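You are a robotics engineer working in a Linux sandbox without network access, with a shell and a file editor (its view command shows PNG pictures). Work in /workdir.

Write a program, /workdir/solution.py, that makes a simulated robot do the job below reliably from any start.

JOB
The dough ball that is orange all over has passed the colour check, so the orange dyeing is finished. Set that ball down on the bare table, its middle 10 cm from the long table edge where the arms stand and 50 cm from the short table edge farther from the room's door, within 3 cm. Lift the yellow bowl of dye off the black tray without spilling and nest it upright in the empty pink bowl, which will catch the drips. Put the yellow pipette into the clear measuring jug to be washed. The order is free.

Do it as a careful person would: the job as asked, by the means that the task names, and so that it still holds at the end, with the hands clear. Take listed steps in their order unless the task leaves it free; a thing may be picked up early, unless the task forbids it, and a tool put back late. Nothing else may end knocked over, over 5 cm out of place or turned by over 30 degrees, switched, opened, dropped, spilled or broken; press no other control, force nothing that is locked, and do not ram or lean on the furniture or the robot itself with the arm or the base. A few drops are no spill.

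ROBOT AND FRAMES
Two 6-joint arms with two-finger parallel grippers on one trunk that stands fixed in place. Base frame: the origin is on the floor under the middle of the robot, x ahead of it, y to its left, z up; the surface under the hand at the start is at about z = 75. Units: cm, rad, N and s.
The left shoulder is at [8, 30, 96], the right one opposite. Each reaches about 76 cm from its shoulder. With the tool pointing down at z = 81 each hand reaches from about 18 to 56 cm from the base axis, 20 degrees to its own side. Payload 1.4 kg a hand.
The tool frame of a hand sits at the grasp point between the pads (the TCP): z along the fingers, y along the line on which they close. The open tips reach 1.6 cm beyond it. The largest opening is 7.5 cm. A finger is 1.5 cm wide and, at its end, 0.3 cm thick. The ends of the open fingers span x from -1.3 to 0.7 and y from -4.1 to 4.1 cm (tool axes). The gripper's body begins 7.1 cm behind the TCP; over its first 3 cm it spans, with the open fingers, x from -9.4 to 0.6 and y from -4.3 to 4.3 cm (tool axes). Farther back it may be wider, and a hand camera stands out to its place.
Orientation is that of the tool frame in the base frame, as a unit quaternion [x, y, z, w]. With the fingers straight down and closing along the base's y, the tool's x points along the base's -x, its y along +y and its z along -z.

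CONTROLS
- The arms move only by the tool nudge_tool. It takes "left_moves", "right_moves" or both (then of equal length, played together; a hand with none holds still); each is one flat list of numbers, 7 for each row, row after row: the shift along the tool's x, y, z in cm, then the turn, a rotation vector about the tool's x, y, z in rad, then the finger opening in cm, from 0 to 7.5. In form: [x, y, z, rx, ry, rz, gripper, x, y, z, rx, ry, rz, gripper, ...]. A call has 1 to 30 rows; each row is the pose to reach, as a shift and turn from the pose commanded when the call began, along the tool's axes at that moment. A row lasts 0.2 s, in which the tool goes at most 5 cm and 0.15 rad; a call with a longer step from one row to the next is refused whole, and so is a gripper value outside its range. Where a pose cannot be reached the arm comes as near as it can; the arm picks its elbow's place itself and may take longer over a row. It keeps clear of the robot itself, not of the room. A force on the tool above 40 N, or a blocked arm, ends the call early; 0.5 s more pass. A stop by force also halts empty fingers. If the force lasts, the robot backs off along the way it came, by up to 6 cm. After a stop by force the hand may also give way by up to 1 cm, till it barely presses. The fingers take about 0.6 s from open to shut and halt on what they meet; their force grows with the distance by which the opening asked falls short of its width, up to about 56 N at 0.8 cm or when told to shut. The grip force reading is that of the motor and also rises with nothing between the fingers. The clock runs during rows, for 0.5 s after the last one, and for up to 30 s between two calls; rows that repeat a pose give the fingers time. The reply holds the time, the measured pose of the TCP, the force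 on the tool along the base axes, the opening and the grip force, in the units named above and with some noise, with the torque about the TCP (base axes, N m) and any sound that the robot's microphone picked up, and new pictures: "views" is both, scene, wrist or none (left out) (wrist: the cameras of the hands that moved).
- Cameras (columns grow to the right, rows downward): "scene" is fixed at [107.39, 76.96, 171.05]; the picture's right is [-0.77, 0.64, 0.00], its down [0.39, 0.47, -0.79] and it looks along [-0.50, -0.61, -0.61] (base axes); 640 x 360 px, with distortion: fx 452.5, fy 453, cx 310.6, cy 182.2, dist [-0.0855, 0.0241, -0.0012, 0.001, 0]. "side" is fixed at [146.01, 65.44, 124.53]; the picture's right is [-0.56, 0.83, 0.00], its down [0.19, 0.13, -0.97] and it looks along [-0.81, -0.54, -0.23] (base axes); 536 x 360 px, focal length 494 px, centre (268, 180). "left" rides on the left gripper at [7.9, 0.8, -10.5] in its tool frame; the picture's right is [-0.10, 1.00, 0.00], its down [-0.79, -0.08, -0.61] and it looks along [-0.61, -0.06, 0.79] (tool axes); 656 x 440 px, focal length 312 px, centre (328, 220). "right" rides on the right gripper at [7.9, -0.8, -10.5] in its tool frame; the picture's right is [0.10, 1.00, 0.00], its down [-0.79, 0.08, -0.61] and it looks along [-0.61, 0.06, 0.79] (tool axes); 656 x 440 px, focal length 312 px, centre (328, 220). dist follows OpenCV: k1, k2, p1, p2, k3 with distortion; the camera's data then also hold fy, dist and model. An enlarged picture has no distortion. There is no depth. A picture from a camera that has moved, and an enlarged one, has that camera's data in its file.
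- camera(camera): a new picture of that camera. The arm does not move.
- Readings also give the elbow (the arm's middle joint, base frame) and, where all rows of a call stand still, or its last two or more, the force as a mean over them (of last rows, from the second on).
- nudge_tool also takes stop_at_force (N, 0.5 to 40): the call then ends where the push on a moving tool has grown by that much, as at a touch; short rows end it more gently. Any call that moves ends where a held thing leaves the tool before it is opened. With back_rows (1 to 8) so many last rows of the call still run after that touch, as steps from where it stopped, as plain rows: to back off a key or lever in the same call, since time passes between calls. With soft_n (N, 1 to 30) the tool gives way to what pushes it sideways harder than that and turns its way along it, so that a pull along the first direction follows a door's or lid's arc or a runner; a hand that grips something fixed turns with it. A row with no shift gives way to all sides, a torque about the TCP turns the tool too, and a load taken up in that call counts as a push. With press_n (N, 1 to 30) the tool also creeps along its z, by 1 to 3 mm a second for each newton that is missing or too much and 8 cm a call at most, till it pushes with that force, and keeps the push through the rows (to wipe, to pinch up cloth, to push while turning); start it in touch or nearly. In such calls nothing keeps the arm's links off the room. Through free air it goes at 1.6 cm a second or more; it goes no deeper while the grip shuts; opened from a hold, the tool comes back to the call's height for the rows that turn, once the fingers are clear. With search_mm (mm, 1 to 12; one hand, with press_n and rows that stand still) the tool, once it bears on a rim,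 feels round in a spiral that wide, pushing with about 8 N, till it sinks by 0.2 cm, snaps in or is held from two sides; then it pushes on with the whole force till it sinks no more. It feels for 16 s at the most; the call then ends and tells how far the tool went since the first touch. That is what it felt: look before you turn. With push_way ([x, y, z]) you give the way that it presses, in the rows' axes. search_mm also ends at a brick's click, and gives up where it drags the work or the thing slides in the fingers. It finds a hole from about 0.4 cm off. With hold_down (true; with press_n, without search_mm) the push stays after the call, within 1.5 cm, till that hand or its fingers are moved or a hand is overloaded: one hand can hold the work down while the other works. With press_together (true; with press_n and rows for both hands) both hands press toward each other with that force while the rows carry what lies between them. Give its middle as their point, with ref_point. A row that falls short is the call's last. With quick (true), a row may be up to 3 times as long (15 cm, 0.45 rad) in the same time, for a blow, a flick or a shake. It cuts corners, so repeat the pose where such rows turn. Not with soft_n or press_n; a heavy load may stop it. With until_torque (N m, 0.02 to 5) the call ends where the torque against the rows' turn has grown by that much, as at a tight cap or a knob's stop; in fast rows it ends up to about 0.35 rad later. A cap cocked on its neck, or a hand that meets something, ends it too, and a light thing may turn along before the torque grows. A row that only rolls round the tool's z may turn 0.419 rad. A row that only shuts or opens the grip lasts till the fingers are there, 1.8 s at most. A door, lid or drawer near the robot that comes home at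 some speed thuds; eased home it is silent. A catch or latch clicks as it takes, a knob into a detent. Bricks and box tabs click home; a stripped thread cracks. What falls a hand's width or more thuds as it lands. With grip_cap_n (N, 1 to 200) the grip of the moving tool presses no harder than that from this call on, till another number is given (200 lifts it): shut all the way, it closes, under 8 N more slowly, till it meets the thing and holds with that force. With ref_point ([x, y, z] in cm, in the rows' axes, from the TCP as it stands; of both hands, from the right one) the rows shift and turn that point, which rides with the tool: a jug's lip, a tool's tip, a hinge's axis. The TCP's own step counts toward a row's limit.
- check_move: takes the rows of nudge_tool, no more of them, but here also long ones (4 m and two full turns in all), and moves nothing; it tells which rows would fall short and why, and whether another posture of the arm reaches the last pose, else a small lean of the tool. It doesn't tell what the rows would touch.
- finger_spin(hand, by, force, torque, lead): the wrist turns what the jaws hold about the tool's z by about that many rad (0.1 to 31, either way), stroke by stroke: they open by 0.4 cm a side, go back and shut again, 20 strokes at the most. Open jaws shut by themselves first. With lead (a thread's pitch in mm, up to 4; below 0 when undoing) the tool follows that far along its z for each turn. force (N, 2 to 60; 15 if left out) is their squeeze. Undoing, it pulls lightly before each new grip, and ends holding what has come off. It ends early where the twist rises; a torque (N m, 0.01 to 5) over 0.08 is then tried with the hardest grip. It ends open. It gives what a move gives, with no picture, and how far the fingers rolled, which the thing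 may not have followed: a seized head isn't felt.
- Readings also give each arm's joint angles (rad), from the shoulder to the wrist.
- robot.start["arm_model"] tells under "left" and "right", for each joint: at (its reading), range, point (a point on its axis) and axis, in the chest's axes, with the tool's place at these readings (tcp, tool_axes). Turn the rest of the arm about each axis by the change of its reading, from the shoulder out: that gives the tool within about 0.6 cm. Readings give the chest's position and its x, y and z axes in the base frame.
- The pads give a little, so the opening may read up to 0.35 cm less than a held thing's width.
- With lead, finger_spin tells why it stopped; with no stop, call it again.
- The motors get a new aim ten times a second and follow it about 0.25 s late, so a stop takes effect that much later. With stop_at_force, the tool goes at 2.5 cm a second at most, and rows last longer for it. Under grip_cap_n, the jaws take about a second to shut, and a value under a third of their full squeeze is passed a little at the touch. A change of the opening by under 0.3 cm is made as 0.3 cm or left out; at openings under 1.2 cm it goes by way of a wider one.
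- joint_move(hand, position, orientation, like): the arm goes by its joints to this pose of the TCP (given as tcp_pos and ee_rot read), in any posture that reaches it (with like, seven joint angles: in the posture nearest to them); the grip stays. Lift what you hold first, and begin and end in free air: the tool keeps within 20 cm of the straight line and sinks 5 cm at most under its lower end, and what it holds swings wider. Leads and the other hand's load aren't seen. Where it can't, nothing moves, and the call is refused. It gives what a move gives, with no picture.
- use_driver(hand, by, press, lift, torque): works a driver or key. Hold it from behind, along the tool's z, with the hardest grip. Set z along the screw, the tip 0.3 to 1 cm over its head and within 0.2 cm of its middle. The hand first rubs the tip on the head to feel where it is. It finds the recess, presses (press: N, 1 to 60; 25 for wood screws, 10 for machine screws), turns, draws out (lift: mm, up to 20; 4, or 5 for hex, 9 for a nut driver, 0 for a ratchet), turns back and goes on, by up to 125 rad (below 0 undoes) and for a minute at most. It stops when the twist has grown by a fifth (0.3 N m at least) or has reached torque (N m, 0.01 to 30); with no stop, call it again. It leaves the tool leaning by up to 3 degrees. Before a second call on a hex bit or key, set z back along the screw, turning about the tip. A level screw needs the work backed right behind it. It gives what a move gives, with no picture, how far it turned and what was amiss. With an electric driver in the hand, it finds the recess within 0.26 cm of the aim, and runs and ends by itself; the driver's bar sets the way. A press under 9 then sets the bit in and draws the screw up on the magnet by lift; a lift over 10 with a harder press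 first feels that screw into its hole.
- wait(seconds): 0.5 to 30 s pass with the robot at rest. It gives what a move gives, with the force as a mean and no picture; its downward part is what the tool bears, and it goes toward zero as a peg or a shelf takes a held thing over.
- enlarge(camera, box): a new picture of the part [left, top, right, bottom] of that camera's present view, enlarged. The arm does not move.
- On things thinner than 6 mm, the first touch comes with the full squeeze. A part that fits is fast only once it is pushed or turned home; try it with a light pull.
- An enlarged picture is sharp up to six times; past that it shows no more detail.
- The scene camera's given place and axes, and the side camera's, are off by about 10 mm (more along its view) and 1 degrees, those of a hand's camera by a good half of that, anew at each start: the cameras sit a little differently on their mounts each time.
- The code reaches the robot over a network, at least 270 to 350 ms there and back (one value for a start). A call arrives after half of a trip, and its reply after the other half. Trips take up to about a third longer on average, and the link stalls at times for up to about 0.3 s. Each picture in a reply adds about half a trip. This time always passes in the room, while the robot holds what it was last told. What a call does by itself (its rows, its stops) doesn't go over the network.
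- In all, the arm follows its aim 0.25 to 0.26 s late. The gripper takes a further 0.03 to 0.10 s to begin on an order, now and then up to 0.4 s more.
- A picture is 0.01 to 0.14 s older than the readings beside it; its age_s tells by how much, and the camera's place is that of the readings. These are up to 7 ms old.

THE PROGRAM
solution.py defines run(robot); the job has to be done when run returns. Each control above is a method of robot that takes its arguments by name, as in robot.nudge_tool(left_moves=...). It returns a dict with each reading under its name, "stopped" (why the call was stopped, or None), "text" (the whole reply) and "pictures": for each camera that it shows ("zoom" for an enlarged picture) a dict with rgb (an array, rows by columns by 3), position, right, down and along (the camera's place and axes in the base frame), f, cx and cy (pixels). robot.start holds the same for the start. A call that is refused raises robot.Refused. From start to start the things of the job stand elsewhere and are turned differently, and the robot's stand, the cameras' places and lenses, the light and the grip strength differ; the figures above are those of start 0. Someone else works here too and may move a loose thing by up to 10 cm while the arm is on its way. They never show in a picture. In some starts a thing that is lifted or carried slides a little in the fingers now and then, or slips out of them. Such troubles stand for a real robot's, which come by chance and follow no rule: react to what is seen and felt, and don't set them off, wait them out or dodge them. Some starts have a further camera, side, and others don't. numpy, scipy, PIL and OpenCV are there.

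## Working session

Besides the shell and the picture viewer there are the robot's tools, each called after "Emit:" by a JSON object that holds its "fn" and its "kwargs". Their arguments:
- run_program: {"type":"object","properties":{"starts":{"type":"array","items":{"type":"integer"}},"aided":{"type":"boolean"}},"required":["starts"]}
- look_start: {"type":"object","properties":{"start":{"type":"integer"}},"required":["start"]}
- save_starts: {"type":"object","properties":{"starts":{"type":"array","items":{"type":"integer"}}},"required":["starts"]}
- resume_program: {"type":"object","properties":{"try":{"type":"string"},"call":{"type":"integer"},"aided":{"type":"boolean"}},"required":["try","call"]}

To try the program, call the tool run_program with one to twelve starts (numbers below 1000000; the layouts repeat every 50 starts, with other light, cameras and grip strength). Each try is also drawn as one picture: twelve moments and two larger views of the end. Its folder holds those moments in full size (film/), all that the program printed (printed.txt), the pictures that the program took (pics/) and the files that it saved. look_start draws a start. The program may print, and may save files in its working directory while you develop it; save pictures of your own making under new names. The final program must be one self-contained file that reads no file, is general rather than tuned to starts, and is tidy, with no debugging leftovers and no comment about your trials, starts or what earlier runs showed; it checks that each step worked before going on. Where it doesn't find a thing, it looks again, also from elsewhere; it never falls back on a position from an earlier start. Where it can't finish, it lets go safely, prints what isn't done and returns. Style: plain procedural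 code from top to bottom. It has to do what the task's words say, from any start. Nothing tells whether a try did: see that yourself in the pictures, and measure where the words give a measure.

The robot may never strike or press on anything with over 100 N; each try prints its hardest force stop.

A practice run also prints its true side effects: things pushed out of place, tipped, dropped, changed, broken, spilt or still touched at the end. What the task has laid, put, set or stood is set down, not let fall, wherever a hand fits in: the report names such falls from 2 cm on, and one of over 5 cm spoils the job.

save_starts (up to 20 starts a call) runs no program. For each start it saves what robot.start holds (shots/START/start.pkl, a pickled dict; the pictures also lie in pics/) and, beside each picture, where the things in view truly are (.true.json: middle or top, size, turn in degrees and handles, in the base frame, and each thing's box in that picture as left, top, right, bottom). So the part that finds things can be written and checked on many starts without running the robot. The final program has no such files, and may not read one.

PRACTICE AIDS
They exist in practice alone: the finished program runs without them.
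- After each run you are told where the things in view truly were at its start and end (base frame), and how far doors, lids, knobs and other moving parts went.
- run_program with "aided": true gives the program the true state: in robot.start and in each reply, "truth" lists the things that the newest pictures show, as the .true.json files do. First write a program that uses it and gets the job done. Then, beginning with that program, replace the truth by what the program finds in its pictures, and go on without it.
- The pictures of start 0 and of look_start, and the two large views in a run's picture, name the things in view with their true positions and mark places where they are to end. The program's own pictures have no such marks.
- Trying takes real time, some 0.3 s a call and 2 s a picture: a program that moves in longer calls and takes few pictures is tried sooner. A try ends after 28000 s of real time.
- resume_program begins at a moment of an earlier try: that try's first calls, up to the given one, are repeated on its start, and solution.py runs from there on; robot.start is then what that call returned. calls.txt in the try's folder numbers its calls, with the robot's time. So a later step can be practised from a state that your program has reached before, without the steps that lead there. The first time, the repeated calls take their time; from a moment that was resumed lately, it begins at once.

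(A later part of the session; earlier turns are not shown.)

```bash
cd /workdir && cat src/30b.py
```

```text
# ---------------------------------------------------------------- finding things

DIRECTIONS = level(np.arange(0, 360, 2.0))[:, :2]


def new_thing(middle, heading=0.0, **more):
    """A thing's place: the middle of the ball or the pipette, the foot's middle of a vessel."""
    return SimpleNamespace(middle=middle, heading=heading, **more)


def ring(middle, radius, height):
    return middle + radius * level(np.arange(0, 360, 35 / radius)) + height * UP


def outline_of(name, thing):
    """Points on a thing's surface."""
    if name == "ball":
        return np.vstack([ring(thing.middle, BALL_RADIUS * np.cos(a), 0.95 * BALL_RADIUS * np.sin(a))
                          for a in np.linspace(-1.4, 1.4, 11)])
    if name == "pipette":
        return thing.middle + np.linspace(-0.5, 0.5, 25)[:, None] * PIPETTE_LENGTH * level(thing.heading)
    foot, rim, height = (JUG_FOOT, JUG_RIM, JUG_HEIGHT) if name == "jug" else (BOWL_FOOT, BOWL_RIM, BOWL_HEIGHT)
    wall = [ring(thing.middle, foot + s * (rim - foot), s * height) for s in np.linspace(0, 1, int(height) + 2)]
    spout = [ring(thing.middle, rim + 1.2, height - 0.3)] if name == "jug" else []
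    return np.vstack(wall + spout)


def colour_mask(view, name):
    """Where the view shows the colours of the ball or of a bowl."""
    hue, saturation, value = np.moveaxis(view.hsv, -1, 0)
    if name == "ball":
        return (coloured(view, (20, 46), (0.55, 1.1), 0.0) & (saturation * value > 0.13)
                & ((hue - 22) / 10 + (saturation - 0.62) / 0.25 > 0.9))
    if name == "yellow":
        dye = coloured(view, (-5, 20), (0.85, 1.1), 0.25)
        return dye | coloured(view, (37, 65), (0.42, 1.1), 0.0) & (saturation * value > 0.13)
    return coloured(view, (-50, 7), (0.14, 0.7), 0.25)


def border_of(blob, hidden):
    """The blob's outer edge, where neither the picture's frame nor something nearer cuts it off."""
    edge = np.vstack(cv2.findContours(blob.astype(np.uint8), cv2.RETR_EXTERNAL, cv2.CHAIN_APPROX_NONE)[0])[:, 0]
    edge = edge[shrunk(np.pad(~hidden[1:-1, 1:-1], 1), 3)[edge[:, 1], edge[:, 0]]]
    return edge[::len(edge) // 150 + 1].astype(float)


def fit_round(view, name, mask, hidden, guess, spread):
    """Fit the ball's or a bowl's silhouette to the mask near a guess; spread is (sideways, up, tilt)."""
    shape = outline_of(name, new_thing(np.zeros(3)))
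    expected = filled(view, project(view, guess + shape))
    parts = [part for part in blobs(mask, 40) if np.sum(expected & part) > 0.3 * min(part.sum(), expected.sum())]
    border = border_of(np.any(parts, axis=0), hidden) if parts else []
    if len(border) < 25:
        return None
    scale = np.array([spread[0], spread[0], spread[1], np.radians(spread[2]), np.radians(spread[2]), 0.0,
                      0.05 if name == "ball" else 0.01])
    pixels_per_cm = view.f / np.linalg.norm(guess - view.position)

    def outline(x):
        return guess + (x * scale)[:3] + Rotation.from_rotvec((x * scale)[3:6]).apply(shape * (1 + (x * scale)[6]))

    def beyond(x):
        return border @ DIRECTIONS.T - (project(view, outline(x)) @ DIRECTIONS.T).max(axis=0)

    def misses(x, slack):
        miss = beyond(x).max(axis=1) / (slack * pixels_per_cm)
        return np.concatenate([x, np.where(miss > 0, 8, -5) * np.sqrt(np.log1p(miss ** 2) / len(miss))])

    x = np.zeros(7)
    for slack in (0.6, 0.25, 0.12):
        x = least_squares(misses, x + 0.01, args=(slack,), max_nfev=15).x
    close = np.abs(beyond(x).max(axis=1)) < max(2.0, 0.2 * pixels_per_cm)
    silhouette = filled(view, project(view, outline(x)))
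    cover = len(set(beyond(x)[close].argmax(axis=1) // 10)) / 18
    fill = np.sum(mask & silhouette) / (np.sum(silhouette & ~hidden) + 1)
    if name == "ball" and np.mean(mask[grown(silhouette, 0.8 * pixels_per_cm) & ~silhouette]) > 0.3:
        return None
    return new_thing(guess + (x * scale)[:3], axis=Rotation.from_rotvec((x * scale)[3:6]).apply(UP),
                     silhouette=silhouette, cover=cover, fill=fill, score=cover * fill)


def cleaned(mask, hidden):
    return shrunk(grown(grown(shrunk(mask, 1), 1), 2), 2) & ~hidden


def find_round(view, name, hidden, height):
    """The ball or bowl, at about this height, whose silhouette its colours fill best."""
    mask, rise = cleaned(colour_mask(view, name), hidden), 0.0 if name == "ball" else BOWL_HEIGHT / 2
    guesses = [on_plane(view, np.mean(np.nonzero(blob), axis=1)[::-1], height + rise) - rise * UP
               for blob in blobs(mask, 150)[:4]]
    found = [fit_round(view, name, mask, hidden, guess, (8.0, 0.25, 0.5)) for guess in guesses
             if apart(guess, view.position) < 2.0 * (view.position[2] - TABLE_Z)]
    return best_of(thing for thing in found if thing and thing.cover > 0.4 and thing.fill > 0.55)


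def best_of(candidates):
    return max(filter(None, candidates), key=lambda candidate: candidate.score, default=None)


def find_pipette(view, hidden, last=None):
    """The lying pipette: its outline is slid over each thin yellow streak, both ways round."""
    hue, saturation, value = np.moveaxis(view.hsv, -1, 0)
    yellow = np.clip((hue - 33) / 5, -1, 1)
    yellow[(hue > 66) | (saturation < 0.35) | (value < 0.15)] = -1
    yellow[hidden] = 0
    s, across = combinations(np.linspace(-0.49, 0.49, 50) * PIPETTE_LENGTH, np.arange(-1.2, 1.3, 0.15))
    radius = np.interp(s, [-7.4, -3.0, 3.0, 3.9, 7.0, 7.4], [0.12, 0.32, 0.36, 0.62, 0.62, 0.3])
    body, beside = abs(across) <= radius, abs(across) > 1.1
    s, across, body = s[body | beside], across[body | beside], body[body | beside]

    def best_near(middle, heading, shifts, slides, turns):
        shift, slide, swing = combinations(shifts, slides, turns)
        ahead, aside = level(heading + swing), level(heading + swing + 90)
        middles = middle + shift[:, None] * ahead + slide[:, None] * aside
        points = middles[:, None] + s[:, None] * ahead[:, None] + across[:, None] * aside[:, None]
        seen = np.nan_to_num(sample(view, yellow, points + 0.025 * s[:, None] * UP))
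        score = (seen[:, body].sum(axis=1) - 3 * seen[:, ~body].clip(0, 1).sum(axis=1)) / body.sum()
        if last:
            score -= 0.01 * apart(middles, last.middle).clip(0, 2) + 0.02 * (abs(wrapped(heading + swing - last.heading)) > 90)
        i = np.argmax(score)
        return new_thing(middles[i], wrapped(heading + swing[i]), score=score[i], shown=np.mean(seen[i, body] != 0))

    found = []
    for blob in blobs(grown(shrunk(yellow > 0, 1), 3), 200)[:6]:
        points = on_plane(view, np.argwhere(blob & (yellow > 0))[:, ::-1], RESTING_HEIGHT["pipette"])
        middle = points.mean(axis=0)
        if apart(middle, view.position) > 2.0 * (view.position[2] - TABLE_Z):
            continue
        heading = bearing(np.linalg.svd(points - middle, full_matrices=False)[2][0])
        for way in (heading, heading + 180):
            fit = best_near(middle, way, np.arange(-7, 7.1, 0.5), [-0.2, 0, 0.2], [-3, 0, 3])
            found.append(best_near(fit.middle, fit.heading, np.arange(-1, 1.1, 0.2), np.arange(-0.3, 0.31, 0.06), np.arange(-3, 3.1, 0.6)))
    return best_of(fit for fit in found if fit.score > 0.25 and fit.score > 0.5 * fit.shown)


def jug_scores(view, middles):
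    """How well the milky outline of a jug at each of these places stands out against the wood."""
    milky = coloured(view, (0, 361), (-1, 0.36), 0.25).astype(np.float32)
    wood = coloured(view, (8, 34), (0.46, 0.85), 0.12).astype(np.float32)
    flare, above = (JUG_RIM - JUG_FOOT) / JUG_HEIGHT, view.position[2] - TABLE_Z
    half = np.degrees(np.arccos(np.clip((JUG_FOOT + flare * above) / apart(middles, view.position), 0, 1)))
    round_foot = np.concatenate([-np.ones(12), np.linspace(-1, 1, 20), np.ones(12)])
    height = np.concatenate([np.linspace(10, 0.5, 12), np.zeros(20), np.linspace(0.5, 10, 12)])
    outward = level(bearing(view.position - middles)[:, None] + half[:, None] * round_foot)
    wall = middles[:, None] + (JUG_FOOT + flare * height)[:, None] * outward + height[:, None] * UP

    def seen(image, margin):
        return np.nan_to_num(sample(view, cv2.GaussianBlur(image * ~view.hidden, (0, 0), 1.5), wall + margin * outward))

    score = seen(milky, -0.4) * seen(wood, 0.4) - 0.5 * seen(wood, -0.8) - seen(wood, -2.5)
    return score.mean(axis=1) * (half > 30)


def find_jug(views):
    middles = plan_grid(0.6, 0.0).reshape(-1, 3)[::1]
    middles = middles[np.min([apart(middles, view.position) for view in views], axis=0) < 50][:32000]
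    for _ in range(2):
        scores = np.array([jug_scores(view, middles) for view in views])
        i = np.argmax(scores.sum(axis=0))
        jug = new_thing(middles[i], score=scores[:, i].max())
        middles = middles[i] + 0.1 * np.transpose(combinations(np.arange(-6, 7), np.arange(-6, 7), [0]))
    return jug if jug.score > 0.3 else None


def in_jug(view, jug):
    """Whether a long yellow streak shows inside the jug's silhouette."""
    inside = filled(view, project(view, np.vstack([ring(jug.middle, JUG_FOOT, 0), ring(jug.middle, JUG_RIM, JUG_HEIGHT)])))
    streaks = blobs(grown(inside & ~view.hidden & shrunk(coloured(view, (30, 70), (0.2, 1.1), 0.15), 1), 4), 100)
    sides = [sorted(cv2.minAreaRect(np.argwhere(streak).astype(np.float32))[1]) for streak in streaks]
    cm = np.linalg.norm(view.position - jug.middle - JUG_HEIGHT / 2 * UP) / view.f
    return any(length * cm > 4.0 and length > 2.5 * width for width, length in sides)


def track(view, name, hidden, guess, spread):
    """The ball or bowl close to where it is expected, even if much of it is hidden; or None."""
    thing = fit_round(view, name, cleaned(colour_mask(view, name), hidden), hidden, guess, spread)
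    return thing if thing and thing.cover > 0.2 and thing.fill > 0.25 else None


def find(w, view, name):
    """A thing that stands or lies on the table or the tray, as this view shows it; or None."""
    hidden, last = view.hidden, w.things.get(name)
    if name == "jug":
        return find_jug([view])
    if name != "yellow" and "yellow" in w.things:
        hidden = hidden | grown(filled(view, project(view, outline_of("yellow", w.things["yellow"]))), 6)
    if name == "pipette":
        thing = find_pipette(view, hidden, last)
    else:
        thing = best_of([find_round(view, name, hidden, RESTING_HEIGHT[name]),
                         last and track(view, name, hidden, last.middle, (0.5, 0.2, 0.5))])
    return thing if thing and min(apart(thing.middle, arm_base(hand)) for hand in SIDE) < 80 and abs(thing.middle[1]) < 62 else None


def inside_edge(w, points):
    return dot(points - w.table.corner, w.table.inward)


def find_clutter(w, views):
    """Points on everything else: the tray's rim, what no view sees past, and crumbs on the table."""
    step, dark, foreign, crumbs = 0.4, [], [], []
    for view in views:
        wood, value = wooden(view), view.hsv[..., 2]
        named = np.any([grown(filled(view, project(view, outline_of(name, thing))), 6)
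                        for name, thing in w.things.items()], axis=0)
        black = value < 0.5 * np.percentile(value[wood], 70) if wood.any() else ~wood
        speck = (value < 0.7 * cv2.morphologyEx(value, cv2.MORPH_CLOSE, disc(9))) | coloured(view, (60, 160), (0.3, 1.1), 0.1)
        dark.append(black & (view.hsv[..., 1] < 0.55))
        foreign.append(np.where(named | view.hidden, np.nan, grown(shrunk(~wood & ~black, 3), 4)))
        crumbs.append(np.where(named, np.nan, speck))

    grid, share = mosaic(views, dark, step, TRAY_HEIGHT - 1.0)
    on_table = (inside_edge(w, grid) > 1.5) & (dot(grid - w.table.corner, w.table.along) > 1.5)
    tray = np.zeros(on_table.shape, np.uint8)
    for blob in blobs(grown(shrunk(on_table & (share > 0.5), 1), 1), 500)[:1]:
        cv2.fillConvexPoly(tray, cv2.convexHull(cv2.findNonZero(blob.astype(np.uint8))), 1)
    top = np.interp(step * cv2.distanceTransform(tray, cv2.DIST_L2, 5), [0, step, 1.2, 2.2, TRAY_BORDER],
                    [0, TRAY_HEIGHT - 0.7, TRAY_HEIGHT, TRAY_HEIGHT, 0])

    solid = on_table
    for height in (1.8, 2.6, 3.4, 4.2, 6.0, 8.0, 10.5):
        layer = np.fmin.reduce([sample(view, mask, at_height(grid, height))
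                                for view, mask in zip(views, foreign)]) > 0.5
        solid = layer & on_table & ((tray == 0) | (height < 5)) & (solid if height > 4.5 else True)
        top = np.where(solid, np.maximum(top, height), top)

    fine, share = mosaic(views, crumbs, step / 2, 0.3)
    specks = fine[grown(shrunk(share > 0.5, 1), 1)]
    specks = at_height(specks[inside_edge(w, specks) > 1.5], 0.6)
    walls = [at_height(grid[(top > height) & ~shrunk(top > height, 1)], height) for height in np.arange(1.0, 11.0)]
    return np.vstack([at_height(grid[top > 0], top[top > 0]), specks, *walls])
```

```bash
cd /workdir && cat src/40_plan.py src/50_job.py src/30_truth.py
```

```text
# ---------------------------------------------------------------- planning

LEAST_EASE, ENOUGH_EASE = 0.6, 2.0
HOVER = 7.0
PIPETTE_OPENING, BOWL_OPENING = 3.0, 3.0
PINCH_DEPTH = 1.6


def obstacles(w, *left_out):
    """All that stands on the table, but for the named things."""
    return cKDTree(np.vstack([w.clutter] + [outline_of(name, thing) for name, thing in w.things.items()
                                            if name not in left_out]))


def table_spots(w, step):
    """A grid over the part of the table that lies before the robot."""
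    inward, along = combinations(np.arange(4.0, 24.0, step), np.arange(-36.0, 36.0, step))
    return w.table.corner + inward[:, None] * w.table.inward + (along - dot(w.table.corner, w.table.along))[:, None] * w.table.along


def options(**columns):
    return SimpleNamespace(**columns)


def ball_grasps(arm, middle):
    swerve, tilt = combinations(np.arange(-60, 61, 10), np.arange(10, 51, 5))
    frame = tool_frame(heading_to(arm.hand, middle) + swerve, tilt)
    return options(tcp=middle - frame @ [-0.3, 0.0, 0.3], frame=frame, opening=WIDE,
                   cost=0.012 * tilt + 0.003 * abs(swerve))


def bowl_grasps(arm, middle):
    """Pinches of the near rim, the fingers along the wall."""
    swerve, extra, lean, roll = combinations(np.arange(-90, 91, 15), [0, 4, 8, 12], np.arange(-40, 41, 10), [-90, 90])
    heading = heading_to(arm.hand, middle) + swerve
    slope = np.degrees(np.arctan2(BOWL_RIM - BOWL_FOOT, BOWL_HEIGHT))
    frame = tool_frame(heading, slope + extra, roll) @ turn([0, 1, 0], lean)
    tips = middle + BOWL_HEIGHT * UP - (BOWL_RIM - 0.1) * level(heading) + PINCH_DEPTH * tool_frame(heading, slope)[..., 2]
    return options(tcp=tips - frame @ [0.0, 0.0, 1.6], frame=frame, opening=BOWL_OPENING,
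                   cost=0.05 * extra + 0.012 * abs(lean) + 0.001 * abs(swerve))


def stem_poses(hand, point, heading, tilt, lean):
    """Fingertips on the table astride the stem, tilted along it toward the heading and leaning across it."""
    frame = turn(UP, heading) @ turn([1, 0, 0], lean) @ tool_frame(180, -tilt)
    tips = placed(hand_outline(hand, 0.8)[:6], np.zeros((len(frame), 3)), frame)
    return at_height(point - frame @ [-0.4, 0.0, 1.2], -tips[..., 2].min(axis=1)), frame


def carrying_grasps(arm, pipette):
    """Grasps of the pipette's stem near its balance point."""
    flip, tilt, lean = combinations([0, 180], np.arange(-50, 31, 5), [-10, -5, 0, 5, 10])
    tcp, frame = stem_poses(arm.hand, pipette.middle, pipette.heading + flip, tilt, lean)
    return options(tcp=tcp, frame=frame, opening=PIPETTE_OPENING, cost=0.01 * abs(tilt) + 0.05 * abs(lean))


def hanging_grasps(arm, middle, heading, tilt, lean):
    """Grasps near the pipette's thin end, from which the bulb hangs down once the hand is tilted."""
    tcp, frame = stem_poses(arm.hand, middle - 3.6 * level(heading), heading, tilt, lean)
    return options(tcp=tcp, frame=frame, opening=PIPETTE_OPENING, cost=0.04 * (35 - tilt) + 0.05 * abs(lean))


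def grasp_ease(arm, grasps, things):
    poses = [(grasps.tcp, grasps.frame), (grasps.tcp + HOVER * UP, grasps.frame)]
    return np.minimum(ease_of(arm, poses, grasps.opening, things), ENOUGH_EASE)


def plan_transfer(w, arm, name, grasps, places, things):
    """The best pair of a grasp and a place for this arm, or None if no pair will do."""
    thing, spin = w.things[name], turn(UP, places.turn)
    take, plan = grasp_ease(arm, grasps, things), None
    for i in np.argsort(grasps.cost - take):
        if take[i] < LEAST_EASE or plan and take[i] - grasps.cost[i] - places.cost.min() < plan.score + 0.1:
            continue
        puts = options(tcp=places.middle + spin @ (grasps.tcp[i] - thing.middle), frame=spin @ grasps.frame[i],
                       opening=grasps.opening)
        ease = np.minimum(grasp_ease(arm, puts, things), take[i])
        score = ease - grasps.cost[i] - places.cost
        j = np.argmax(np.where(ease < LEAST_EASE, -np.inf, score))
        if ease[j] >= LEAST_EASE and (plan is None or score[j] > plan.score):
            plan = SimpleNamespace(arm=arm, thing=thing, tcp=grasps.tcp[i], frame=grasps.frame[i], score=score[j],
                                   opening=grasps.opening, place=places.middle[j], turn=places.turn[j])
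    return plan


def round_places(middles, cost=0.0):
    """Places for a round thing, which may be set down turned any way."""
    middles = np.atleast_2d(middles)
    index, angle = combinations(np.arange(len(middles)), np.arange(-90, 91, 15))
    index = index.astype(int)
    return options(middle=middles[index], turn=angle, cost=np.resize(cost, len(middles))[index] + 0.002 * abs(angle))


def plan_ball(w):
    """Straight to the ball's place if an arm reaches both, else to a free spot nearer to that place."""
    ball, things = w.things["ball"], obstacles(w, "ball")
    goal = at_height(w.target, 0.93 * BALL_RADIUS)
    spots = at_height(table_spots(w, 3.0), 0.93 * BALL_RADIUS)
    spots = spots[(gap_to(things, at_height(spots, 1.0)[:, None]) > 3.9) & (inside_edge(w, spots) > 6)]
    spots = spots[apart(spots, goal) < apart(ball.middle, goal) - 8]
    cost = 0.04 * np.max([apart(spots, arm_base(hand)) for hand in SIDE], axis=0)
    for places in (round_places(goal), round_places(spots[np.argsort(cost)[:12]], np.sort(cost)[:12])):
        plan = len(places.turn) and best_of(plan_transfer(w, arm, "ball", ball_grasps(arm, ball.middle), places, things)
                                            for arm in w.arms)
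        if plan:
            return plan
    return None


def plan_bowl(w):
    places = round_places(w.things["pink"].middle + NESTED_RISE * UP)
    things = obstacles(w, "yellow", "pink")
    return best_of(plan_transfer(w, arm, "yellow", bowl_grasps(arm, w.things["yellow"].middle), places, things)
                   for arm in w.arms)


def plan_insertion(w, arm, end, axis):
    """How to stand a held pipette in the jug, given its lower end and its axis in tool axes."""
    jug, things = w.things["jug"].middle, obstacles(w, "pipette")
    swerve, tilt, ahead, short = combinations(np.arange(-20, 21, 10), np.arange(25, 76, 5), np.arange(-4, 3.1), [0, 0.7, 1.4, 2.5])
    heading = heading_to(arm.hand, jug) + swerve
    frame = tool_frame(heading, tilt)
    low = at_height(jug + ahead[:, None] * level(heading), 0.6 + short)
    tcp = low - frame @ end
    ease = ease_of(arm, [(tcp, frame)], 2.4, things)
    wall = np.minimum(JUG_RIM - apart(low - PIPETTE_LENGTH * frame @ axis, jug), JUG_FOOT - abs(ahead)) - 0.6
    ease = np.minimum(ease, wall)
    score = np.minimum(ease, 1.8) - 0.3 * short - 0.002 * abs(swerve) + 0.5 * (frame @ axis)[:, 2]
    for i in np.argsort(-score)[:60]:
        frames = tool_frame(heading[i], tilt[i] + np.arange(0, 46, 5))
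        above = at_height(jug + min(ahead[i], 0) / 2 * level(heading[i]), JUG_HEIGHT + 2.5) - frames @ end
        for k in np.flatnonzero((reach_margin(arm, above, frames) > 0.5) & (ease[i] > LEAST_EASE)):
            way = [np.array(part) for part in zip(*path(arm, (above[k], frames[k]), (tcp[i], frame[i]), 12.0))]
            if room(arm, *way, 2.4, things).min() > ease[i] - 0.3 and reach_margin(arm, *way).min() > 0:
                return SimpleNamespace(above=(above[k], frames[k]), inside=(tcp[i], frame[i]), score=score[i])
    return None


def plan_washing(w, arm):
    """A grasp of the pipette with which this arm can stand it in the jug."""
    pipette = w.things["pipette"]
    tilt, lean = combinations([25, 30, 35], [-10, -5, 0, 5, 10])
    grasps = hanging_grasps(arm, pipette.middle, np.full(len(tilt), pipette.heading), tilt, lean)
    ease = grasp_ease(arm, grasps, obstacles(w, "pipette"))
    i = np.argmax(np.where(ease < 1.0, -np.inf, ease - grasps.cost))
    axis = level(pipette.heading)
    end = (pipette.middle + PIPETTE_LENGTH / 2 * axis - grasps.tcp[i]) @ grasps.frame[i]
    if ease[i] < 1.0 or plan_insertion(w, arm, end, axis @ grasps.frame[i]) is None:
        return None
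    return SimpleNamespace(arm=arm, thing=pipette, tcp=grasps.tcp[i], frame=grasps.frame[i],
                           opening=grasps.opening, end=end, axis=axis @ grasps.frame[i])


def plan_relaying(w, washer):
    """How to lay the pipette where the washing arm can take it the right way."""
    pipette, things = w.things["pipette"], obstacles(w, "pipette")
    spots = table_spots(w, 2.0)
    index, heading = combinations(np.arange(len(spots)), np.arange(0, 360, 10))
    middle = at_height(spots[index.astype(int)], pipette.middle[2] - TABLE_Z)
    body = middle[:, None] + np.linspace(-0.5, 0.5, 9)[:, None] * PIPETTE_LENGTH * level(heading)[:, None]
    free = np.minimum(gap_to(things, body) - 1.0, inside_edge(w, body).min(axis=1))
    middle, heading, free = middle[free > 1.2], heading[free > 1.2], free[free > 1.2]
    ease = grasp_ease(washer, hanging_grasps(washer, middle, heading, np.full(len(heading), 25.0), 0 * heading), things)
    cost = 0.02 * apart(middle, pipette.middle) - 0.5 * np.minimum(free, 3.0) - ease
    good = [i for i in np.argsort(cost) if ease[i] > 1.5][:150]
    if not good:
        return None
    places = options(middle=middle[good], turn=wrapped(heading[good] - pipette.heading), cost=cost[good])
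    return best_of(plan_transfer(w, arm, "pipette", carrying_grasps(arm, pipette), places, things) for arm in w.arms)


# ---------------------------------------------------------------- the job

BALL_GRIP, PIPETTE_GRIP, BOWL_TOUCH, FULL_GRIP = 4.5, 10.0, 6.0, 200.0


def look_at(w, name, point=None):
    """Bring the nearer hand's camera over a place and look for a thing there."""
    point = w.things[name].middle if point is None else point
    arm = min(w.arms, key=lambda arm: apart(point, arm_base(arm.hand)))
    make_way(w, arm)
    distance = apart(point, arm_base(arm.hand))
    pose = lookout(arm.hand, heading_to(arm.hand, point), max(distance - 14, 24), 21, 12)
    travel(arm, *within_reach(arm, *pose), obstacles(w))
    return see(w, arm, name)


def make_way(w, arm):
    for other in w.arms:
        if other is not arm:
            park(other, obstacles(w))


def close_in(w, name, plan, heights):
    """Come down on a thing, looking again from each height; the grasp as last seen, or None if it has gone."""
    arm, tcp, frame = plan.arm, plan.tcp, plan.frame
    make_way(w, arm)
    for height in heights:
        arm.opening = WIDE if height > HOVER else plan.opening
        travel(arm, tcp + height * unit(UP - frame[:, 2] * (name == "ball")), frame, obstacles(w), 14.0 if height > HOVER else 6.0)
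        if not see(w, arm, name):
            return None
        thing = w.things[name]
        turned = wrapped(thing.heading - plan.thing.heading)
        if apart(thing.middle, plan.thing.middle) > 2.0 or abs(turned) > 12:
            rise(arm, max(HOVER - height, 0))
            return None
        tcp, frame = thing.middle + turn(UP, turned) @ (plan.tcp - plan.thing.middle), turn(UP, turned) @ plan.frame
    return tcp, frame


def take_hold(w, name, arm):
    """Note how a thing that has just been gripped sits in the hand."""
    tcp, frame = tool_pose(arm)
    arm.load = (outline_of(name, w.things[name]) - tcp) @ frame
    return (w.things[name].middle - tcp) @ frame


def let_go(arm, opening):
    set_fingers(arm, opening, 5)
    arm.load = None


def take_pipette(w, plan):
    arm = plan.arm
    grasp = close_in(w, "pipette", plan, (9.0, 3.5))
    if grasp is None:
        return None
    tcp, frame = grasp
    settle(arm, tcp + 1.2 * UP, frame)
    move(arm, tcp - 0.6 * UP, frame, 2.0, touching=True)
    relax(arm)
    set_fingers(arm, 0.0, 7, grip_cap_n=PIPETTE_GRIP)
    take_hold(w, "pipette", arm)
    grasp = tool_pose(arm)
    rise(arm, 4.0)
    see(w, arm, "ball")
    if finger_gap(arm) < 0.25:
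        let_go(arm, plan.opening)
        return None
    return grasp


def relay_pipette(w, plan):
    arm, grasp = plan.arm, take_pipette(w, plan)
    if grasp is None:
        return
    spin = turn(UP, plan.turn + plan.thing.heading - w.things["pipette"].heading)
    tcp, frame = plan.place + spin @ (grasp[0] - w.things["pipette"].middle), spin @ grasp[1]
    travel(arm, tcp + 4 * UP, frame, obstacles(w, "pipette"), 10.0)
    settle(arm, tcp + 1.2 * UP, frame)
    move(arm, tcp - 0.3 * UP, frame, 2.0, touching=True)
    relax(arm)
    let_go(arm, plan.opening)
    w.things["pipette"] = SimpleNamespace(middle=plan.place, heading=plan.thing.heading + plan.turn)
    rise(arm, HOVER)


def wash_pipette(w, plan):
    arm = plan.arm
    if take_pipette(w, plan) is None:
        return
    look_at(w, "jug")
    way = plan_insertion(w, arm, plan.end, plan.axis)
    travel(arm, *way.above, obstacles(w, "pipette"), 10.0)
    settle(arm, *way.above)
    see(w, arm, "jug")
    move(arm, *way.inside, 5.0)
    let_go(arm, 2.4)
    move(arm, *way.above, 6.0)
    arm.opening = WIDE
    del w.things["pipette"]
    look_at(w, "jug")
    return True


def do_pipette(w):
    for _ in range(5):
        washer = min(w.arms, key=lambda arm: apart(w.things["jug"].middle, arm_base(arm.hand)))
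        plan = plan_washing(w, washer)
        if plan:
            if wash_pipette(w, plan):
                return True
        else:
            plan = plan_relaying(w, washer)
            if plan is None:
                return False
            relay_pipette(w, plan)
        look_at(w, "pipette")
    return False


def move_ball(w, plan):
    arm = plan.arm
    grasp = close_in(w, "ball", plan, (9.0, 4.5))
    if grasp is None:
        return
    settle(arm, *grasp, 4.0)
    set_fingers(arm, 0.0, 8, grip_cap_n=BALL_GRIP)
    held = take_hold(w, "ball", arm)
    frame = turn(UP, plan.turn) @ grasp[1]
    tcp = plan.place - frame @ held
    rise(arm, 3.0, 4.0)
    see(w, arm, "ball")
    travel(arm, tcp + 3 * UP, frame, obstacles(w, "ball"), 9.0)
    see(w, arm, "ball")
    if finger_gap(arm) > 3.5:
        settle(arm, tcp + 1.2 * UP, frame)
        move(arm, tcp - 0.3 * UP, frame, 2.0, touching=True)
    let_go(arm, WIDE)
    rise(arm, HOVER)
    see(w, arm, "ball")


def do_ball(w):
    for _ in range(6):
        if apart(w.things["ball"].middle, w.target) < 1.2:
            return True
        plan = plan_ball(w)
        if plan is None:
            return False
        move_ball(w, plan)
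        look_at(w, "ball")
    return False


def move_bowl(w, plan):
    arm = plan.arm
    grasp = close_in(w, "yellow", plan, (9.0, 4.0))
    if grasp is None:
        return
    settle(arm, *grasp, 3.0)
    set_fingers(arm, 0.0, 8, grip_cap_n=BOWL_TOUCH)
    set_fingers(arm, 0.0, 4, grip_cap_n=FULL_GRIP)
    rise(arm, 1.5, 2.0)
    see(w, arm, "yellow")
    held = take_hold(w, "yellow", arm)
    frame = turn(UP, plan.turn) @ grasp[1]
    travel(arm, w.things["pink"].middle + (BOWL_HEIGHT + 2) * UP - frame @ held, frame, obstacles(w, "yellow"), 6.0)
    for height in (BOWL_HEIGHT + 2, 4.0):
        see(w, arm, "yellow")
        held = take_hold(w, "yellow", arm)
        settle(arm, w.things["pink"].middle + height * UP - frame @ held, frame, 3.0)
    see(w, arm, "yellow")
    held = take_hold(w, "yellow", arm)
    move(arm, w.things["pink"].middle + NESTED_RISE * UP - frame @ held, frame, 2.0, touching=True)
    see(w, arm, "yellow")
    let_go(arm, 2.0)
    tcp, frame = tool_pose(arm)
    move(arm, tcp - 3 * frame[:, 2], frame, 3.0)
    rise(arm, 5.0)


def do_bowl(w):
    for _ in range(4):
        look_at(w, "pink")
        if apart(w.things["yellow"].middle, w.things["pink"].middle) < 1.0:
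            return True
        plan = plan_bowl(w)
        if plan is None:
            return False
        move_bowl(w, plan)
    return False


def run(robot):
    w = SimpleNamespace(arms=[new_arm(robot, hand) for hand in SIDE], things={})
    survey(w)
    print(do_pipette(w), do_ball(w), do_bowl(w))
    for arm in w.arms:
        park(arm, obstacles(w))
# ---------------------------------------------------------------- truth stubs
NAMES = {'all-orange dough ball': 'ball', 'yellow pipette': 'pipette', 'measuring jug': 'jug'}
def true_things(truth):
    out = {}
    for t in truth:
        n = NAMES.get(t['name']); c = np.array(t['centre'], float)
        if t['name'] == 'plastic bowl': n = 'yellow' if t['size'][0] > 11.75 else 'pink'
        if n is None or n == 'pink' and c[1] > 55: continue
        if n == 'jug': c = at_height(c - 1.5 * level(float(t['yaw'])), 0.0)
        if n in ('yellow', 'pink'): c = c - 2.72 * UP
        out[n] = SimpleNamespace(middle=c, heading=float(t['yaw']) if n == 'pipette' else 0.0, tilt=0.0)
    return out
def true_clutter(o):
    V = np.array([(72,-12),(58,3),(55.5,10),(54.7,17),(55,23),(56.3,29.5),(70,45)], float) + o[:2]; out = []
    for a, b in zip(V, V[1:]):
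        n = unit(np.array([b[1]-a[1], a[0]-b[0]]))
        for t in np.arange(0, 1, 0.6/np.linalg.norm(b-a)):
            for d, z in ((0,76),(0,77.2),(0,78.3),(.7,79),(1.5,79.2),(2.3,78.8),(3,77.7),(3.7,76.5)): out.append([*(a+t*(b-a)+d*n), z])
    balls = [outline_of('ball', SimpleNamespace(middle=np.array(c)+o)) for c in ((70.5,22,77.4),(72.5,13.2,77.4),(73,2.1,77.6),(77.2,14.9,77.5))]
    return np.vstack([out, *balls, np.array([(50.1,7.9,75.7),(51.3,9.8,75.7),(59.4,-4.1,75.7),(50.8,18.2,75.5)]) + o])
def true_world(w, truth):
    o = (np.array([t for t in truth if t['name'] == 'craft table'][0]['centre']) - [102, 20, 0]) * FLAT
    w.corner, w.inward, w.along = np.array([40, -72, 75.]) + o, np.array([1., 0, 0]), np.array([0, 1., 0])
    w.target = w.corner + 10 * w.inward + 50 * w.along; w.clutter = true_clutter(o); w.things.update(true_things(truth))
SURVEY = {"right": [(-35, 28, 25, 10), (0, 27, 27, 8), (35, 32, 27, 10), (25, 44, 25, 15), (-5, 42, 25, 15)],
          "left": [(10, 27, 25, 8), (-30, 32, 27, 10), (-22, 44, 25, 15), (5, 42, 25, 15)]}
def survey(w):
    true_world(w, w.arms[0].robot.start['truth'])
    for arm in w.arms: rise(arm, 9, 10)
    for arm in w.arms:
        for spec in SURVEY[arm.hand]:
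            move(arm, *lookout(arm.hand, *spec), 14); see(w, arm, 'ball')
        park(arm, obstacles(w))
    return True
def see(w, arm, name, held=False):
    r = arm.robot.camera(camera=arm.hand); seen = true_things(r['truth'])
    if 'pipette' in seen and name != 'pipette': del seen['pipette']
    w.things.update(seen)
    return name in seen
```

```bash
cd /workdir && cat tools/dev.py tools/t_find.py tools/t_round.py tools/t_cal.py tools/mont.py; ls runs; sed -n 1,200p old/src_cartesian/20_move.py | sed -n 1,90p
```

```text
import sys,time; sys.path.insert(0,'/workdir/tools')
import lib, numpy as np, pickle, glob, os
from mont import mont
np.set_printoptions(precision=2,suppress=True,linewidth=220)
for f in ['00_head','10_kin','20_move']+sorted(os.path.basename(x)[:-3] for x in glob.glob('/workdir/src/30[a-z].py'))+['40_plan']: exec(compile(open(f'/workdir/src/{f}.py').read(),f,'exec'))
exec(open('/workdir/src/30_truth.py').read().split('SURVEY =')[0])
import re
def load(run):
    s=int(run.split('start')[1]); st=lib.start(s%50) if s%50<40 else lib.start(0); robot=SimpleNamespace(start=st)
    if os.path.exists(f'/workdir/runs/{run}/start.pkl'): robot.start=pickle.load(open(f'/workdir/runs/{run}/start.pkl','rb'))
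    w=SimpleNamespace(arms=[new_arm(robot,h) for h in SIDE],things={},run=run); w.arm=dict(zip(SIDE,w.arms))
    w.pics=[x for x in lib.runpics(run) if x[1] in SIDE]
    gaps={}; g={'l':7.5,'r':7.5}
    for l in open(f'/workdir/runs/{run}/log.txt'):
        m=re.match(r'(\d+) \S+ ([lr]) .* gap (\S+)',l)
        if m: g[m[2]]=float(m[3])
        m=re.match(r'(\d+) \S+ camera ([lr])',l)
        if m: gaps[int(m[1])]=g[m[2]]
    for r,c,p,f in w.pics: r['gap']=gaps[r['n']]
    T=sum((lib.truth(s%50,c) for c in ('scene','left','right')),[]) if s%50<40 else None
    w.true=SimpleNamespace(things={})
    if T: true_world(w.true,T)
    return w
def mkview(w,k):
    r,c,p,f=w.pics[k]; arm=w.arm[c]
    def pose(p):
        A=lambda p: Rotation.from_matrix(np.column_stack([p['right'],p['down'],p['along']])).as_matrix()
        st=arm.robot.start['pictures'][c]; t0,f0=read_pose(arm.robot.start,c); fr=A(p)@(f0.T@A(st)).T
        return np.array(p['position'])-fr@((st['position']-t0)@f0),fr
    t,fr=pose(p); prev=[x for x in w.pics[:k] if x[1]==c]; q0=joints_of(c,*(pose(prev[-1][2]) if prev else read_pose(arm.robot.start,c)))[0]
    arm.play=r.get('play',-np.clip(joints_of(c,t,fr)[0]-q0,-1,1)*np.array([.15,0,0,0,0,0]))
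    arm.reply={c+'_finger_gap':r['gap'],c+'_tcp_pos':t,c+'_ee_rot':Rotation.from_matrix(fr).as_quat()}; v=view_of(arm,p); v.read=(t,fr)
    v.name=f.split('/')[-3][4:]+'/'+f.split('/')[-1][:5]; v.chain=r['chain']; v.truth=true_things(r.get('truth',[])); v.all=r.get('truth',[]); return v
def calibrated(run,cache=True):
    w=load(run); w.views=[mkview(w,k) for k in range(len(w.pics)) if w.pics[k][0]['chain'].startswith('survey')]
    f=f'/workdir/runs/{run}/cal2.pkl'
    if cache and os.path.exists(f):
        A,V=pickle.load(open(f,'rb'))
        for a,x in zip(w.arms,A): a.mount,a.error,a.balance,a.shift=x
        for v,x in zip(w.views,V): aimed(developed(v),x)
        return w
    for a in w.arms: calibrate_mount(a,[v for v in w.views if v.arm is a]); calibrate_colours(a,[v for v in w.views if v.arm is a])
    for v in w.views: developed(v)
    for reach in (10,1.5): w.links=calibrate_joints(w.arms,w.views,reach)
    pickle.dump(([(a.mount,a.error,a.balance,a.shift) for a in w.arms],[joints_of(v.arm.hand,v.tcp-v.arm.shift,v.frame)[0]-v.joints-v.arm.error for v in w.views]),open(f,'wb'))
    return w
def rv(R): return np.degrees(Rotation.from_matrix(R).as_rotvec())
def bgr(v): return np.ascontiguousarray((v.rgb[...,::-1]*255).astype(np.uint8))
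def dots(im,px,col=(0,255,0),r=1):
    for p in np.reshape(px,(-1,2)):
        if np.all(np.abs(p)<3000): cv2.circle(im,(int(round(p[0])),int(round(p[1]))),r,col,-1)
RUNS=[os.path.basename(x) for x in sorted(glob.glob('/workdir/runs/00[78]_*'))]
from dev import *
from t_round import allviews
import collections
E=collections.defaultdict(list)
def surveyed(run):
    w=calibrated(run); w.table=find_table(w.views); w.things['jug']=find_jug(w.views)
    for n in ('yellow','pink','ball','pipette'):
        F=[find(w,v,n) for v in w.views]; w.things[n]=best_of(F)
    return w
if __name__=='__main__':
  ims=[]
  for run in (sys.argv[2:] or RUNS):
    w=surveyed(run); t=time.time(); C=find_clutter(w,w.views)
    print(run,re.sub(' +',' ',' '.join('%s%s%.2f'%(n[:3],(f.middle-w.true.things[n].middle).round(1),f.score) for n,f in w.things.items())),len(C),'%.1fs'%(time.time()-t))
    im=np.zeros((300,750,3),np.uint8); P=lambda p:np.c_[(p[:,1]+85)*5,(p[:,0]-28)*5]
    for p,z in zip(P(C[np.argsort(C[:,2])]),np.sort(C[:,2])-75): cv2.circle(im,tuple(p.astype(int)),1,(0,0,255) if z<0.7 else (255,100,0) if z>5 else (int(50*z),)*3,-1)
    dots(im,P(w.true.clutter[w.true.clutter[:,2]>77.5][::3]),(0,255,0),0); dots(im,P(w.true.clutter[-4:]),(0,255,0),1)
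    for n,f in w.things.items(): dots(im,P(outline_of(n,f)[-80:]),(0,255,255),0)
    ims.append(im)
    for v in allviews(w)[9:]:
        ch=v.chain; n='ball' if 'ball>close_in' in ch else 'yellow' if 'bowl>close_in' in ch else None
        if n and n in v.truth:
            T=v.truth[n]; w.things[n]=new_thing(T.middle+[.3,-.3,0]); f=find(w,v,n)
            if f is None: print('   MISS',v.name,n)
            else: E[n].append([*(f.middle-T.middle),f.cover,f.fill])
        if ch.endswith('move_bowl>see'):
            T=v.truth['yellow']; f=track(v,'yellow',v.hidden,T.middle+[.5,-.5,.6],(1,1,5)); tl=[t for t in v.all if t['name']=='plastic bowl' and t['size'][0]>11.75][0]
            if f is None: print('   MISS held',v.name); continue
            E['held'].append([*(f.middle+2.72*f.axis-tl['centre']),f.cover,f.fill,np.degrees(np.arccos(f.axis[2]))-tl['tilt'],*(f.middle+2.72*f.axis-tl['centre'])@v.frame]); w.things['yellow']=f
            if 'pink' in v.truth and 3<f.middle[2]-75 and apart(f.middle,v.truth['pink'].middle)<3:
                w.things['pink']=new_thing(v.truth['pink'].middle+[.3,.3,0]); p=find(w,v,'pink')
                if p is None: print('   MISS pink',v.name,f.middle[2]-75)
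                else: E['pink%d'%(f.middle[2]>81)].append([*(p.middle-v.truth['pink'].middle),p.cover,p.fill,*((p.middle-v.truth['pink'].middle)-(f.middle+2.72*f.axis-tl['centre']))[:2]])
  for k in sorted(E): e=np.array(E[k]); print(k,len(e),'med',np.median(e,0),'max',abs(e).max(0),'min',e[:,3:5].min(0))
  mont(ims,sys.argv[1],1)
from dev import *
def allviews(w): return w.views+[mkview(w,k) for k in range(len(w.views),len(w.pics))]
def finds(v,free=False):
    T=v.truth; out={}
    sp=(8,8,4. if free else .4,.01,.01)
    hy=T['yellow'].middle[2]-75 if 'yellow' in T else .3
    y=find_round(v,'yellow',yellow_coloured(v)|dye_coloured(v),v.hidden,hy,sp); out['yellow']=y
    hid=v.hidden|grown(y.silhouette,2) if y and y.score>0.3 else v.hidden
    out['pink']=find_round(v,'pink',pink_coloured(v),hid,0.,sp)
    out['ball']=find_round(v,'ball',ball_coloured(v),hid,T['ball'].middle[2]-75 if 'ball' in T else 2.6)
    return out
if __name__=='__main__':
  ims=[];labs=[]
  for run in sys.argv[1:]:
    w=calibrated(run)
    for v in allviews(w):
        t=time.time(); F=finds(v,True); im=bgr(v); line=''
        im[v.hidden]=im[v.hidden]//2+[60,0,0]
        for n,f in F.items():
            if f is None: continue
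            e=f.middle-v.truth[n].middle if n in v.truth else None
            if f.score>0.15 or e is not None and np.linalg.norm(e)<2: line+=' %s c%.2f f%.2f %s'%(n[0],f.cover,f.fill,np.round(e,1) if e is not None else '??')
            cv2.drawContours(im,cv2.findContours(f.silhouette.astype(np.uint8),0,1)[0],-1,(0,255,0) if f.score>0.3 else (255,0,255),1)
        print(v.name,v.chain.split('>')[-2][:9],line); ims.append(im); labs.append(v.name)
  mont(ims[:36],'/tmp/m.png',5,0.55,labs)
from dev import *
import dev
def peas(w):
    P=np.array(sorted({tuple(t['centre']) for v in w.views for t in v.all if 'chickpea' in t['name']}))
    g,val=mosaic(w.views,[v.hsv[...,2]/np.median(v.hsv[...,2][wooden(v)]) for v in w.views],0.1,0.4)
    B=[g[b].mean(0) for b in blobs(val<0.72,10) if b.sum()<250]; B=np.array(B)
    return np.median([B[np.argmin(apart(B,p))]-p for p in P],axis=0)[:2]
def report(w):
    T=find_table(w.views); tg=T and T.corner+10*T.inward+50*T.along
    pk=[(f.middle-v.truth['pink'].middle) for v in w.views if 'pink' in v.truth for f in [find_round(v,'pink',pink_coloured(v),v.hidden,0.,(8,8,4,.01,.01))] if f and f.score>0.6 and v.arm.hand=='left']
    return 'corner %s yaw %.1f target %s peas %s pink %s'%((T.corner-w.true.corner)[:2].round(1),bearing(T.inward),(tg-w.true.target)[:2].round(1),peas(w).round(1),np.mean(pk,0).round(1) if pk else '') if T else 'no table peas %s'%peas(w).round(1)
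def reloc(w):
    M=[table_marks(v) for v in w.views]; out=''
    for k in range(len(w.views),len(w.pics)):
        v=mkview(w,k)
        if 'close_in' not in v.chain and 'move_ball' not in v.chain: continue
        own=table_marks(v); links=list(filter(None,(common_marks(m,own,2.5) for m in M)))
        if sum(len(l[2]) for l in links)<40: continue
        p,f=v.tcp,v.frame
        def res(x): aimed(v,x*0.7); return np.r_[x,mark_misses(links)/len(links)**.5]
        res(least_squares(res,np.zeros(6)).x); out+=' %s%s%.1f'%(v.arm.hand[0],(v.tcp-p).round(1),angle_between(f,v.frame))
    return re.sub(' +',' ',out)
if __name__=='__main__':
  dev.SHIFT=float(os.environ.get('SHIFT',0.2))
  for run in (sys.argv[1:] or RUNS):
    t=time.time(); w=calibrated(run,False)
    print(run,'%.0fs'%(time.time()-t),'res %.2f'%np.median(abs(mark_misses(w.links))),report(w),*[a.error.round(1) for a in w.arms],'\n       ',reloc(w),flush=True)
import sys, cv2, numpy as np
def mont(files, out, cols=3, scale=1.0, labels=None):
    ims=[]
    for i,f in enumerate(files):
        im=cv2.imread(f) if isinstance(f,str) else f.copy()
        if im is None: im=np.zeros((100,100,3),np.uint8)
        if scale!=1: im=cv2.resize(im,None,fx=scale,fy=scale,interpolation=cv2.INTER_AREA if scale<1 else cv2.INTER_CUBIC)
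        lab=labels[i] if labels else (f[-30:] if isinstance(f,str) else str(i))
        cv2.putText(im,lab,(3,14),cv2.FONT_HERSHEY_SIMPLEX,0.45,(0,255,255),1)
        ims.append(im)
    h=max(i.shape[0] for i in ims); w=max(i.shape[1] for i in ims)
    rows=(len(ims)+cols-1)//cols
    M=np.zeros((rows*h,cols*w,3),np.uint8)
    for k,im in enumerate(ims):
        r,c=divmod(k,cols); M[r*h:r*h+im.shape[0],c*w:c*w+im.shape[1]]=im
    cv2.imwrite(out,M)
if __name__=='__main__':
    mont(sys.argv[4:],sys.argv[1],int(sys.argv[2]),float(sys.argv[3]))
003_start0
004_start0
004_start3
005_start0
006_start0
006_start9
007_start0
007_start6
008_start11
008_start18
008_start2
008_start25
008_start27
008_start30
008_start5
008_start9
# ---------------------------------------------------------------- moving

FRICTION = np.array([0.22, 0.72, 0.5, 0.43, 0.35, 0.32])
WIDE = 7.5


def read_pose(reply, hand):
    return np.array(reply[hand + "_tcp_pos"]), Rotation.from_quat(reply[hand + "_ee_rot"]).as_matrix()


def new_arm(robot, hand):
    """An arm's state: its last reply and command, what it holds, and its calibration."""
    return SimpleNamespace(robot=robot, hand=hand, reply=robot.start, command=read_pose(robot.start, hand),
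                           opening=WIDE, load=None, sag=np.zeros(6),
                           skew=np.eye(3), offset=np.zeros(3), mount=np.zeros(3), balance=np.ones(3))


def tool_pose(arm):
    tcp, frame = read_pose(arm.reply, arm.hand)
    return tcp + arm.offset, frame @ arm.skew


def finger_gap(arm):
    return arm.reply[arm.hand + "_finger_gap"]


def send(arm, commands, **options):
    """Play these commanded poses as rows; tell whether they ran to the end."""
    for first in range(0, len(commands), 30):
        origin, axes = arm.command
        rows = [[*(axes.T @ (tcp - origin)), *Rotation.from_matrix(axes.T @ frame).as_rotvec(), arm.opening]
                for tcp, frame in commands[first:first + 30]]
        arm.reply = arm.robot.nudge_tool(**{arm.hand + "_moves": np.ravel(rows).tolist()}, **options)
        arm.command = commands[first + len(rows) - 1]
        if arm.reply["stopped"] or "out of reach" in arm.reply["text"]:
            arm.command = read_pose(arm.reply, arm.hand)
            return False
    return True


def set_fingers(arm, opening, rows=4, **options):
    arm.opening = opening
    send(arm, [arm.command] * rows, **options)


def relax(arm):
    """Stop pressing: command the pose that the tool has."""
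    send(arm, [read_pose(arm.reply, arm.hand)] * 2)


def path(arm, start, end, speed):
    """Poses a row apart on a straight line that starts and ends softly, turning as the wrist can."""
    first, last = (joints_of(arm.hand, *pose)[0] for pose in (start, end))
    swept = abs(last[0] - first[0]) + abs(np.sum(last[1:4] - first[1:4])) + np.abs(last[4:] - first[4:]).sum()
    count = int(1.5 * max(np.linalg.norm(end[0] - start[0]) / (0.2 * speed), swept / min(6.0, 0.7 * speed))) + 2
    time = np.arange(1, count + 1) / count
    return [(start[0] + s * (end[0] - start[0]), pose_of(arm.hand, first + s * (last - first))[1])
            for s in time * time * (3 - 2 * time)]


def follow(arm, poses, touching=False):
    """Go through these poses, leading each joint by what friction and load hold it back."""
    at = joints_of(arm.hand, *read_pose(arm.reply, arm.hand))[0]
    lead = joints_of(arm.hand, *arm.command)[0] - at
    moved, commands = np.zeros(6, bool), []
    for pose in poses:
        goal = joints_of(arm.hand, *as_read(arm, *pose))[0]
        moving = np.abs(goal - at) > 0.1
        lead = np.where(moving, np.sign(goal - at) * FRICTION + arm.sag, lead)
        at, moved = np.where(moving, goal, at), moved | moving
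        commands.append(pose_of(arm.hand, at + lead))
    arrived = send(arm, commands + commands[-1:] * 2)
    if arrived and not touching:
        short = at - joints_of(arm.hand, *read_pose(arm.reply, arm.hand))[0]
        arm.sag = np.clip(arm.sag + 0.7 * moved * short, -2.0, 2.0)
    return arrived


def move(arm, tcp, frame, speed=6.0, touching=False):
    """Go straight to a pose; tell how far short of it the tool ends."""
    follow(arm, path(arm, tool_pose(arm), within_reach(arm, tcp, frame), speed), touching)
    return np.linalg.norm(tool_pose(arm)[0] - tcp)


def settle(arm, tcp, frame, speed=5.0):
    for _ in range(3):
        if move(arm, tcp, frame, speed) < 0.25:
            break
```

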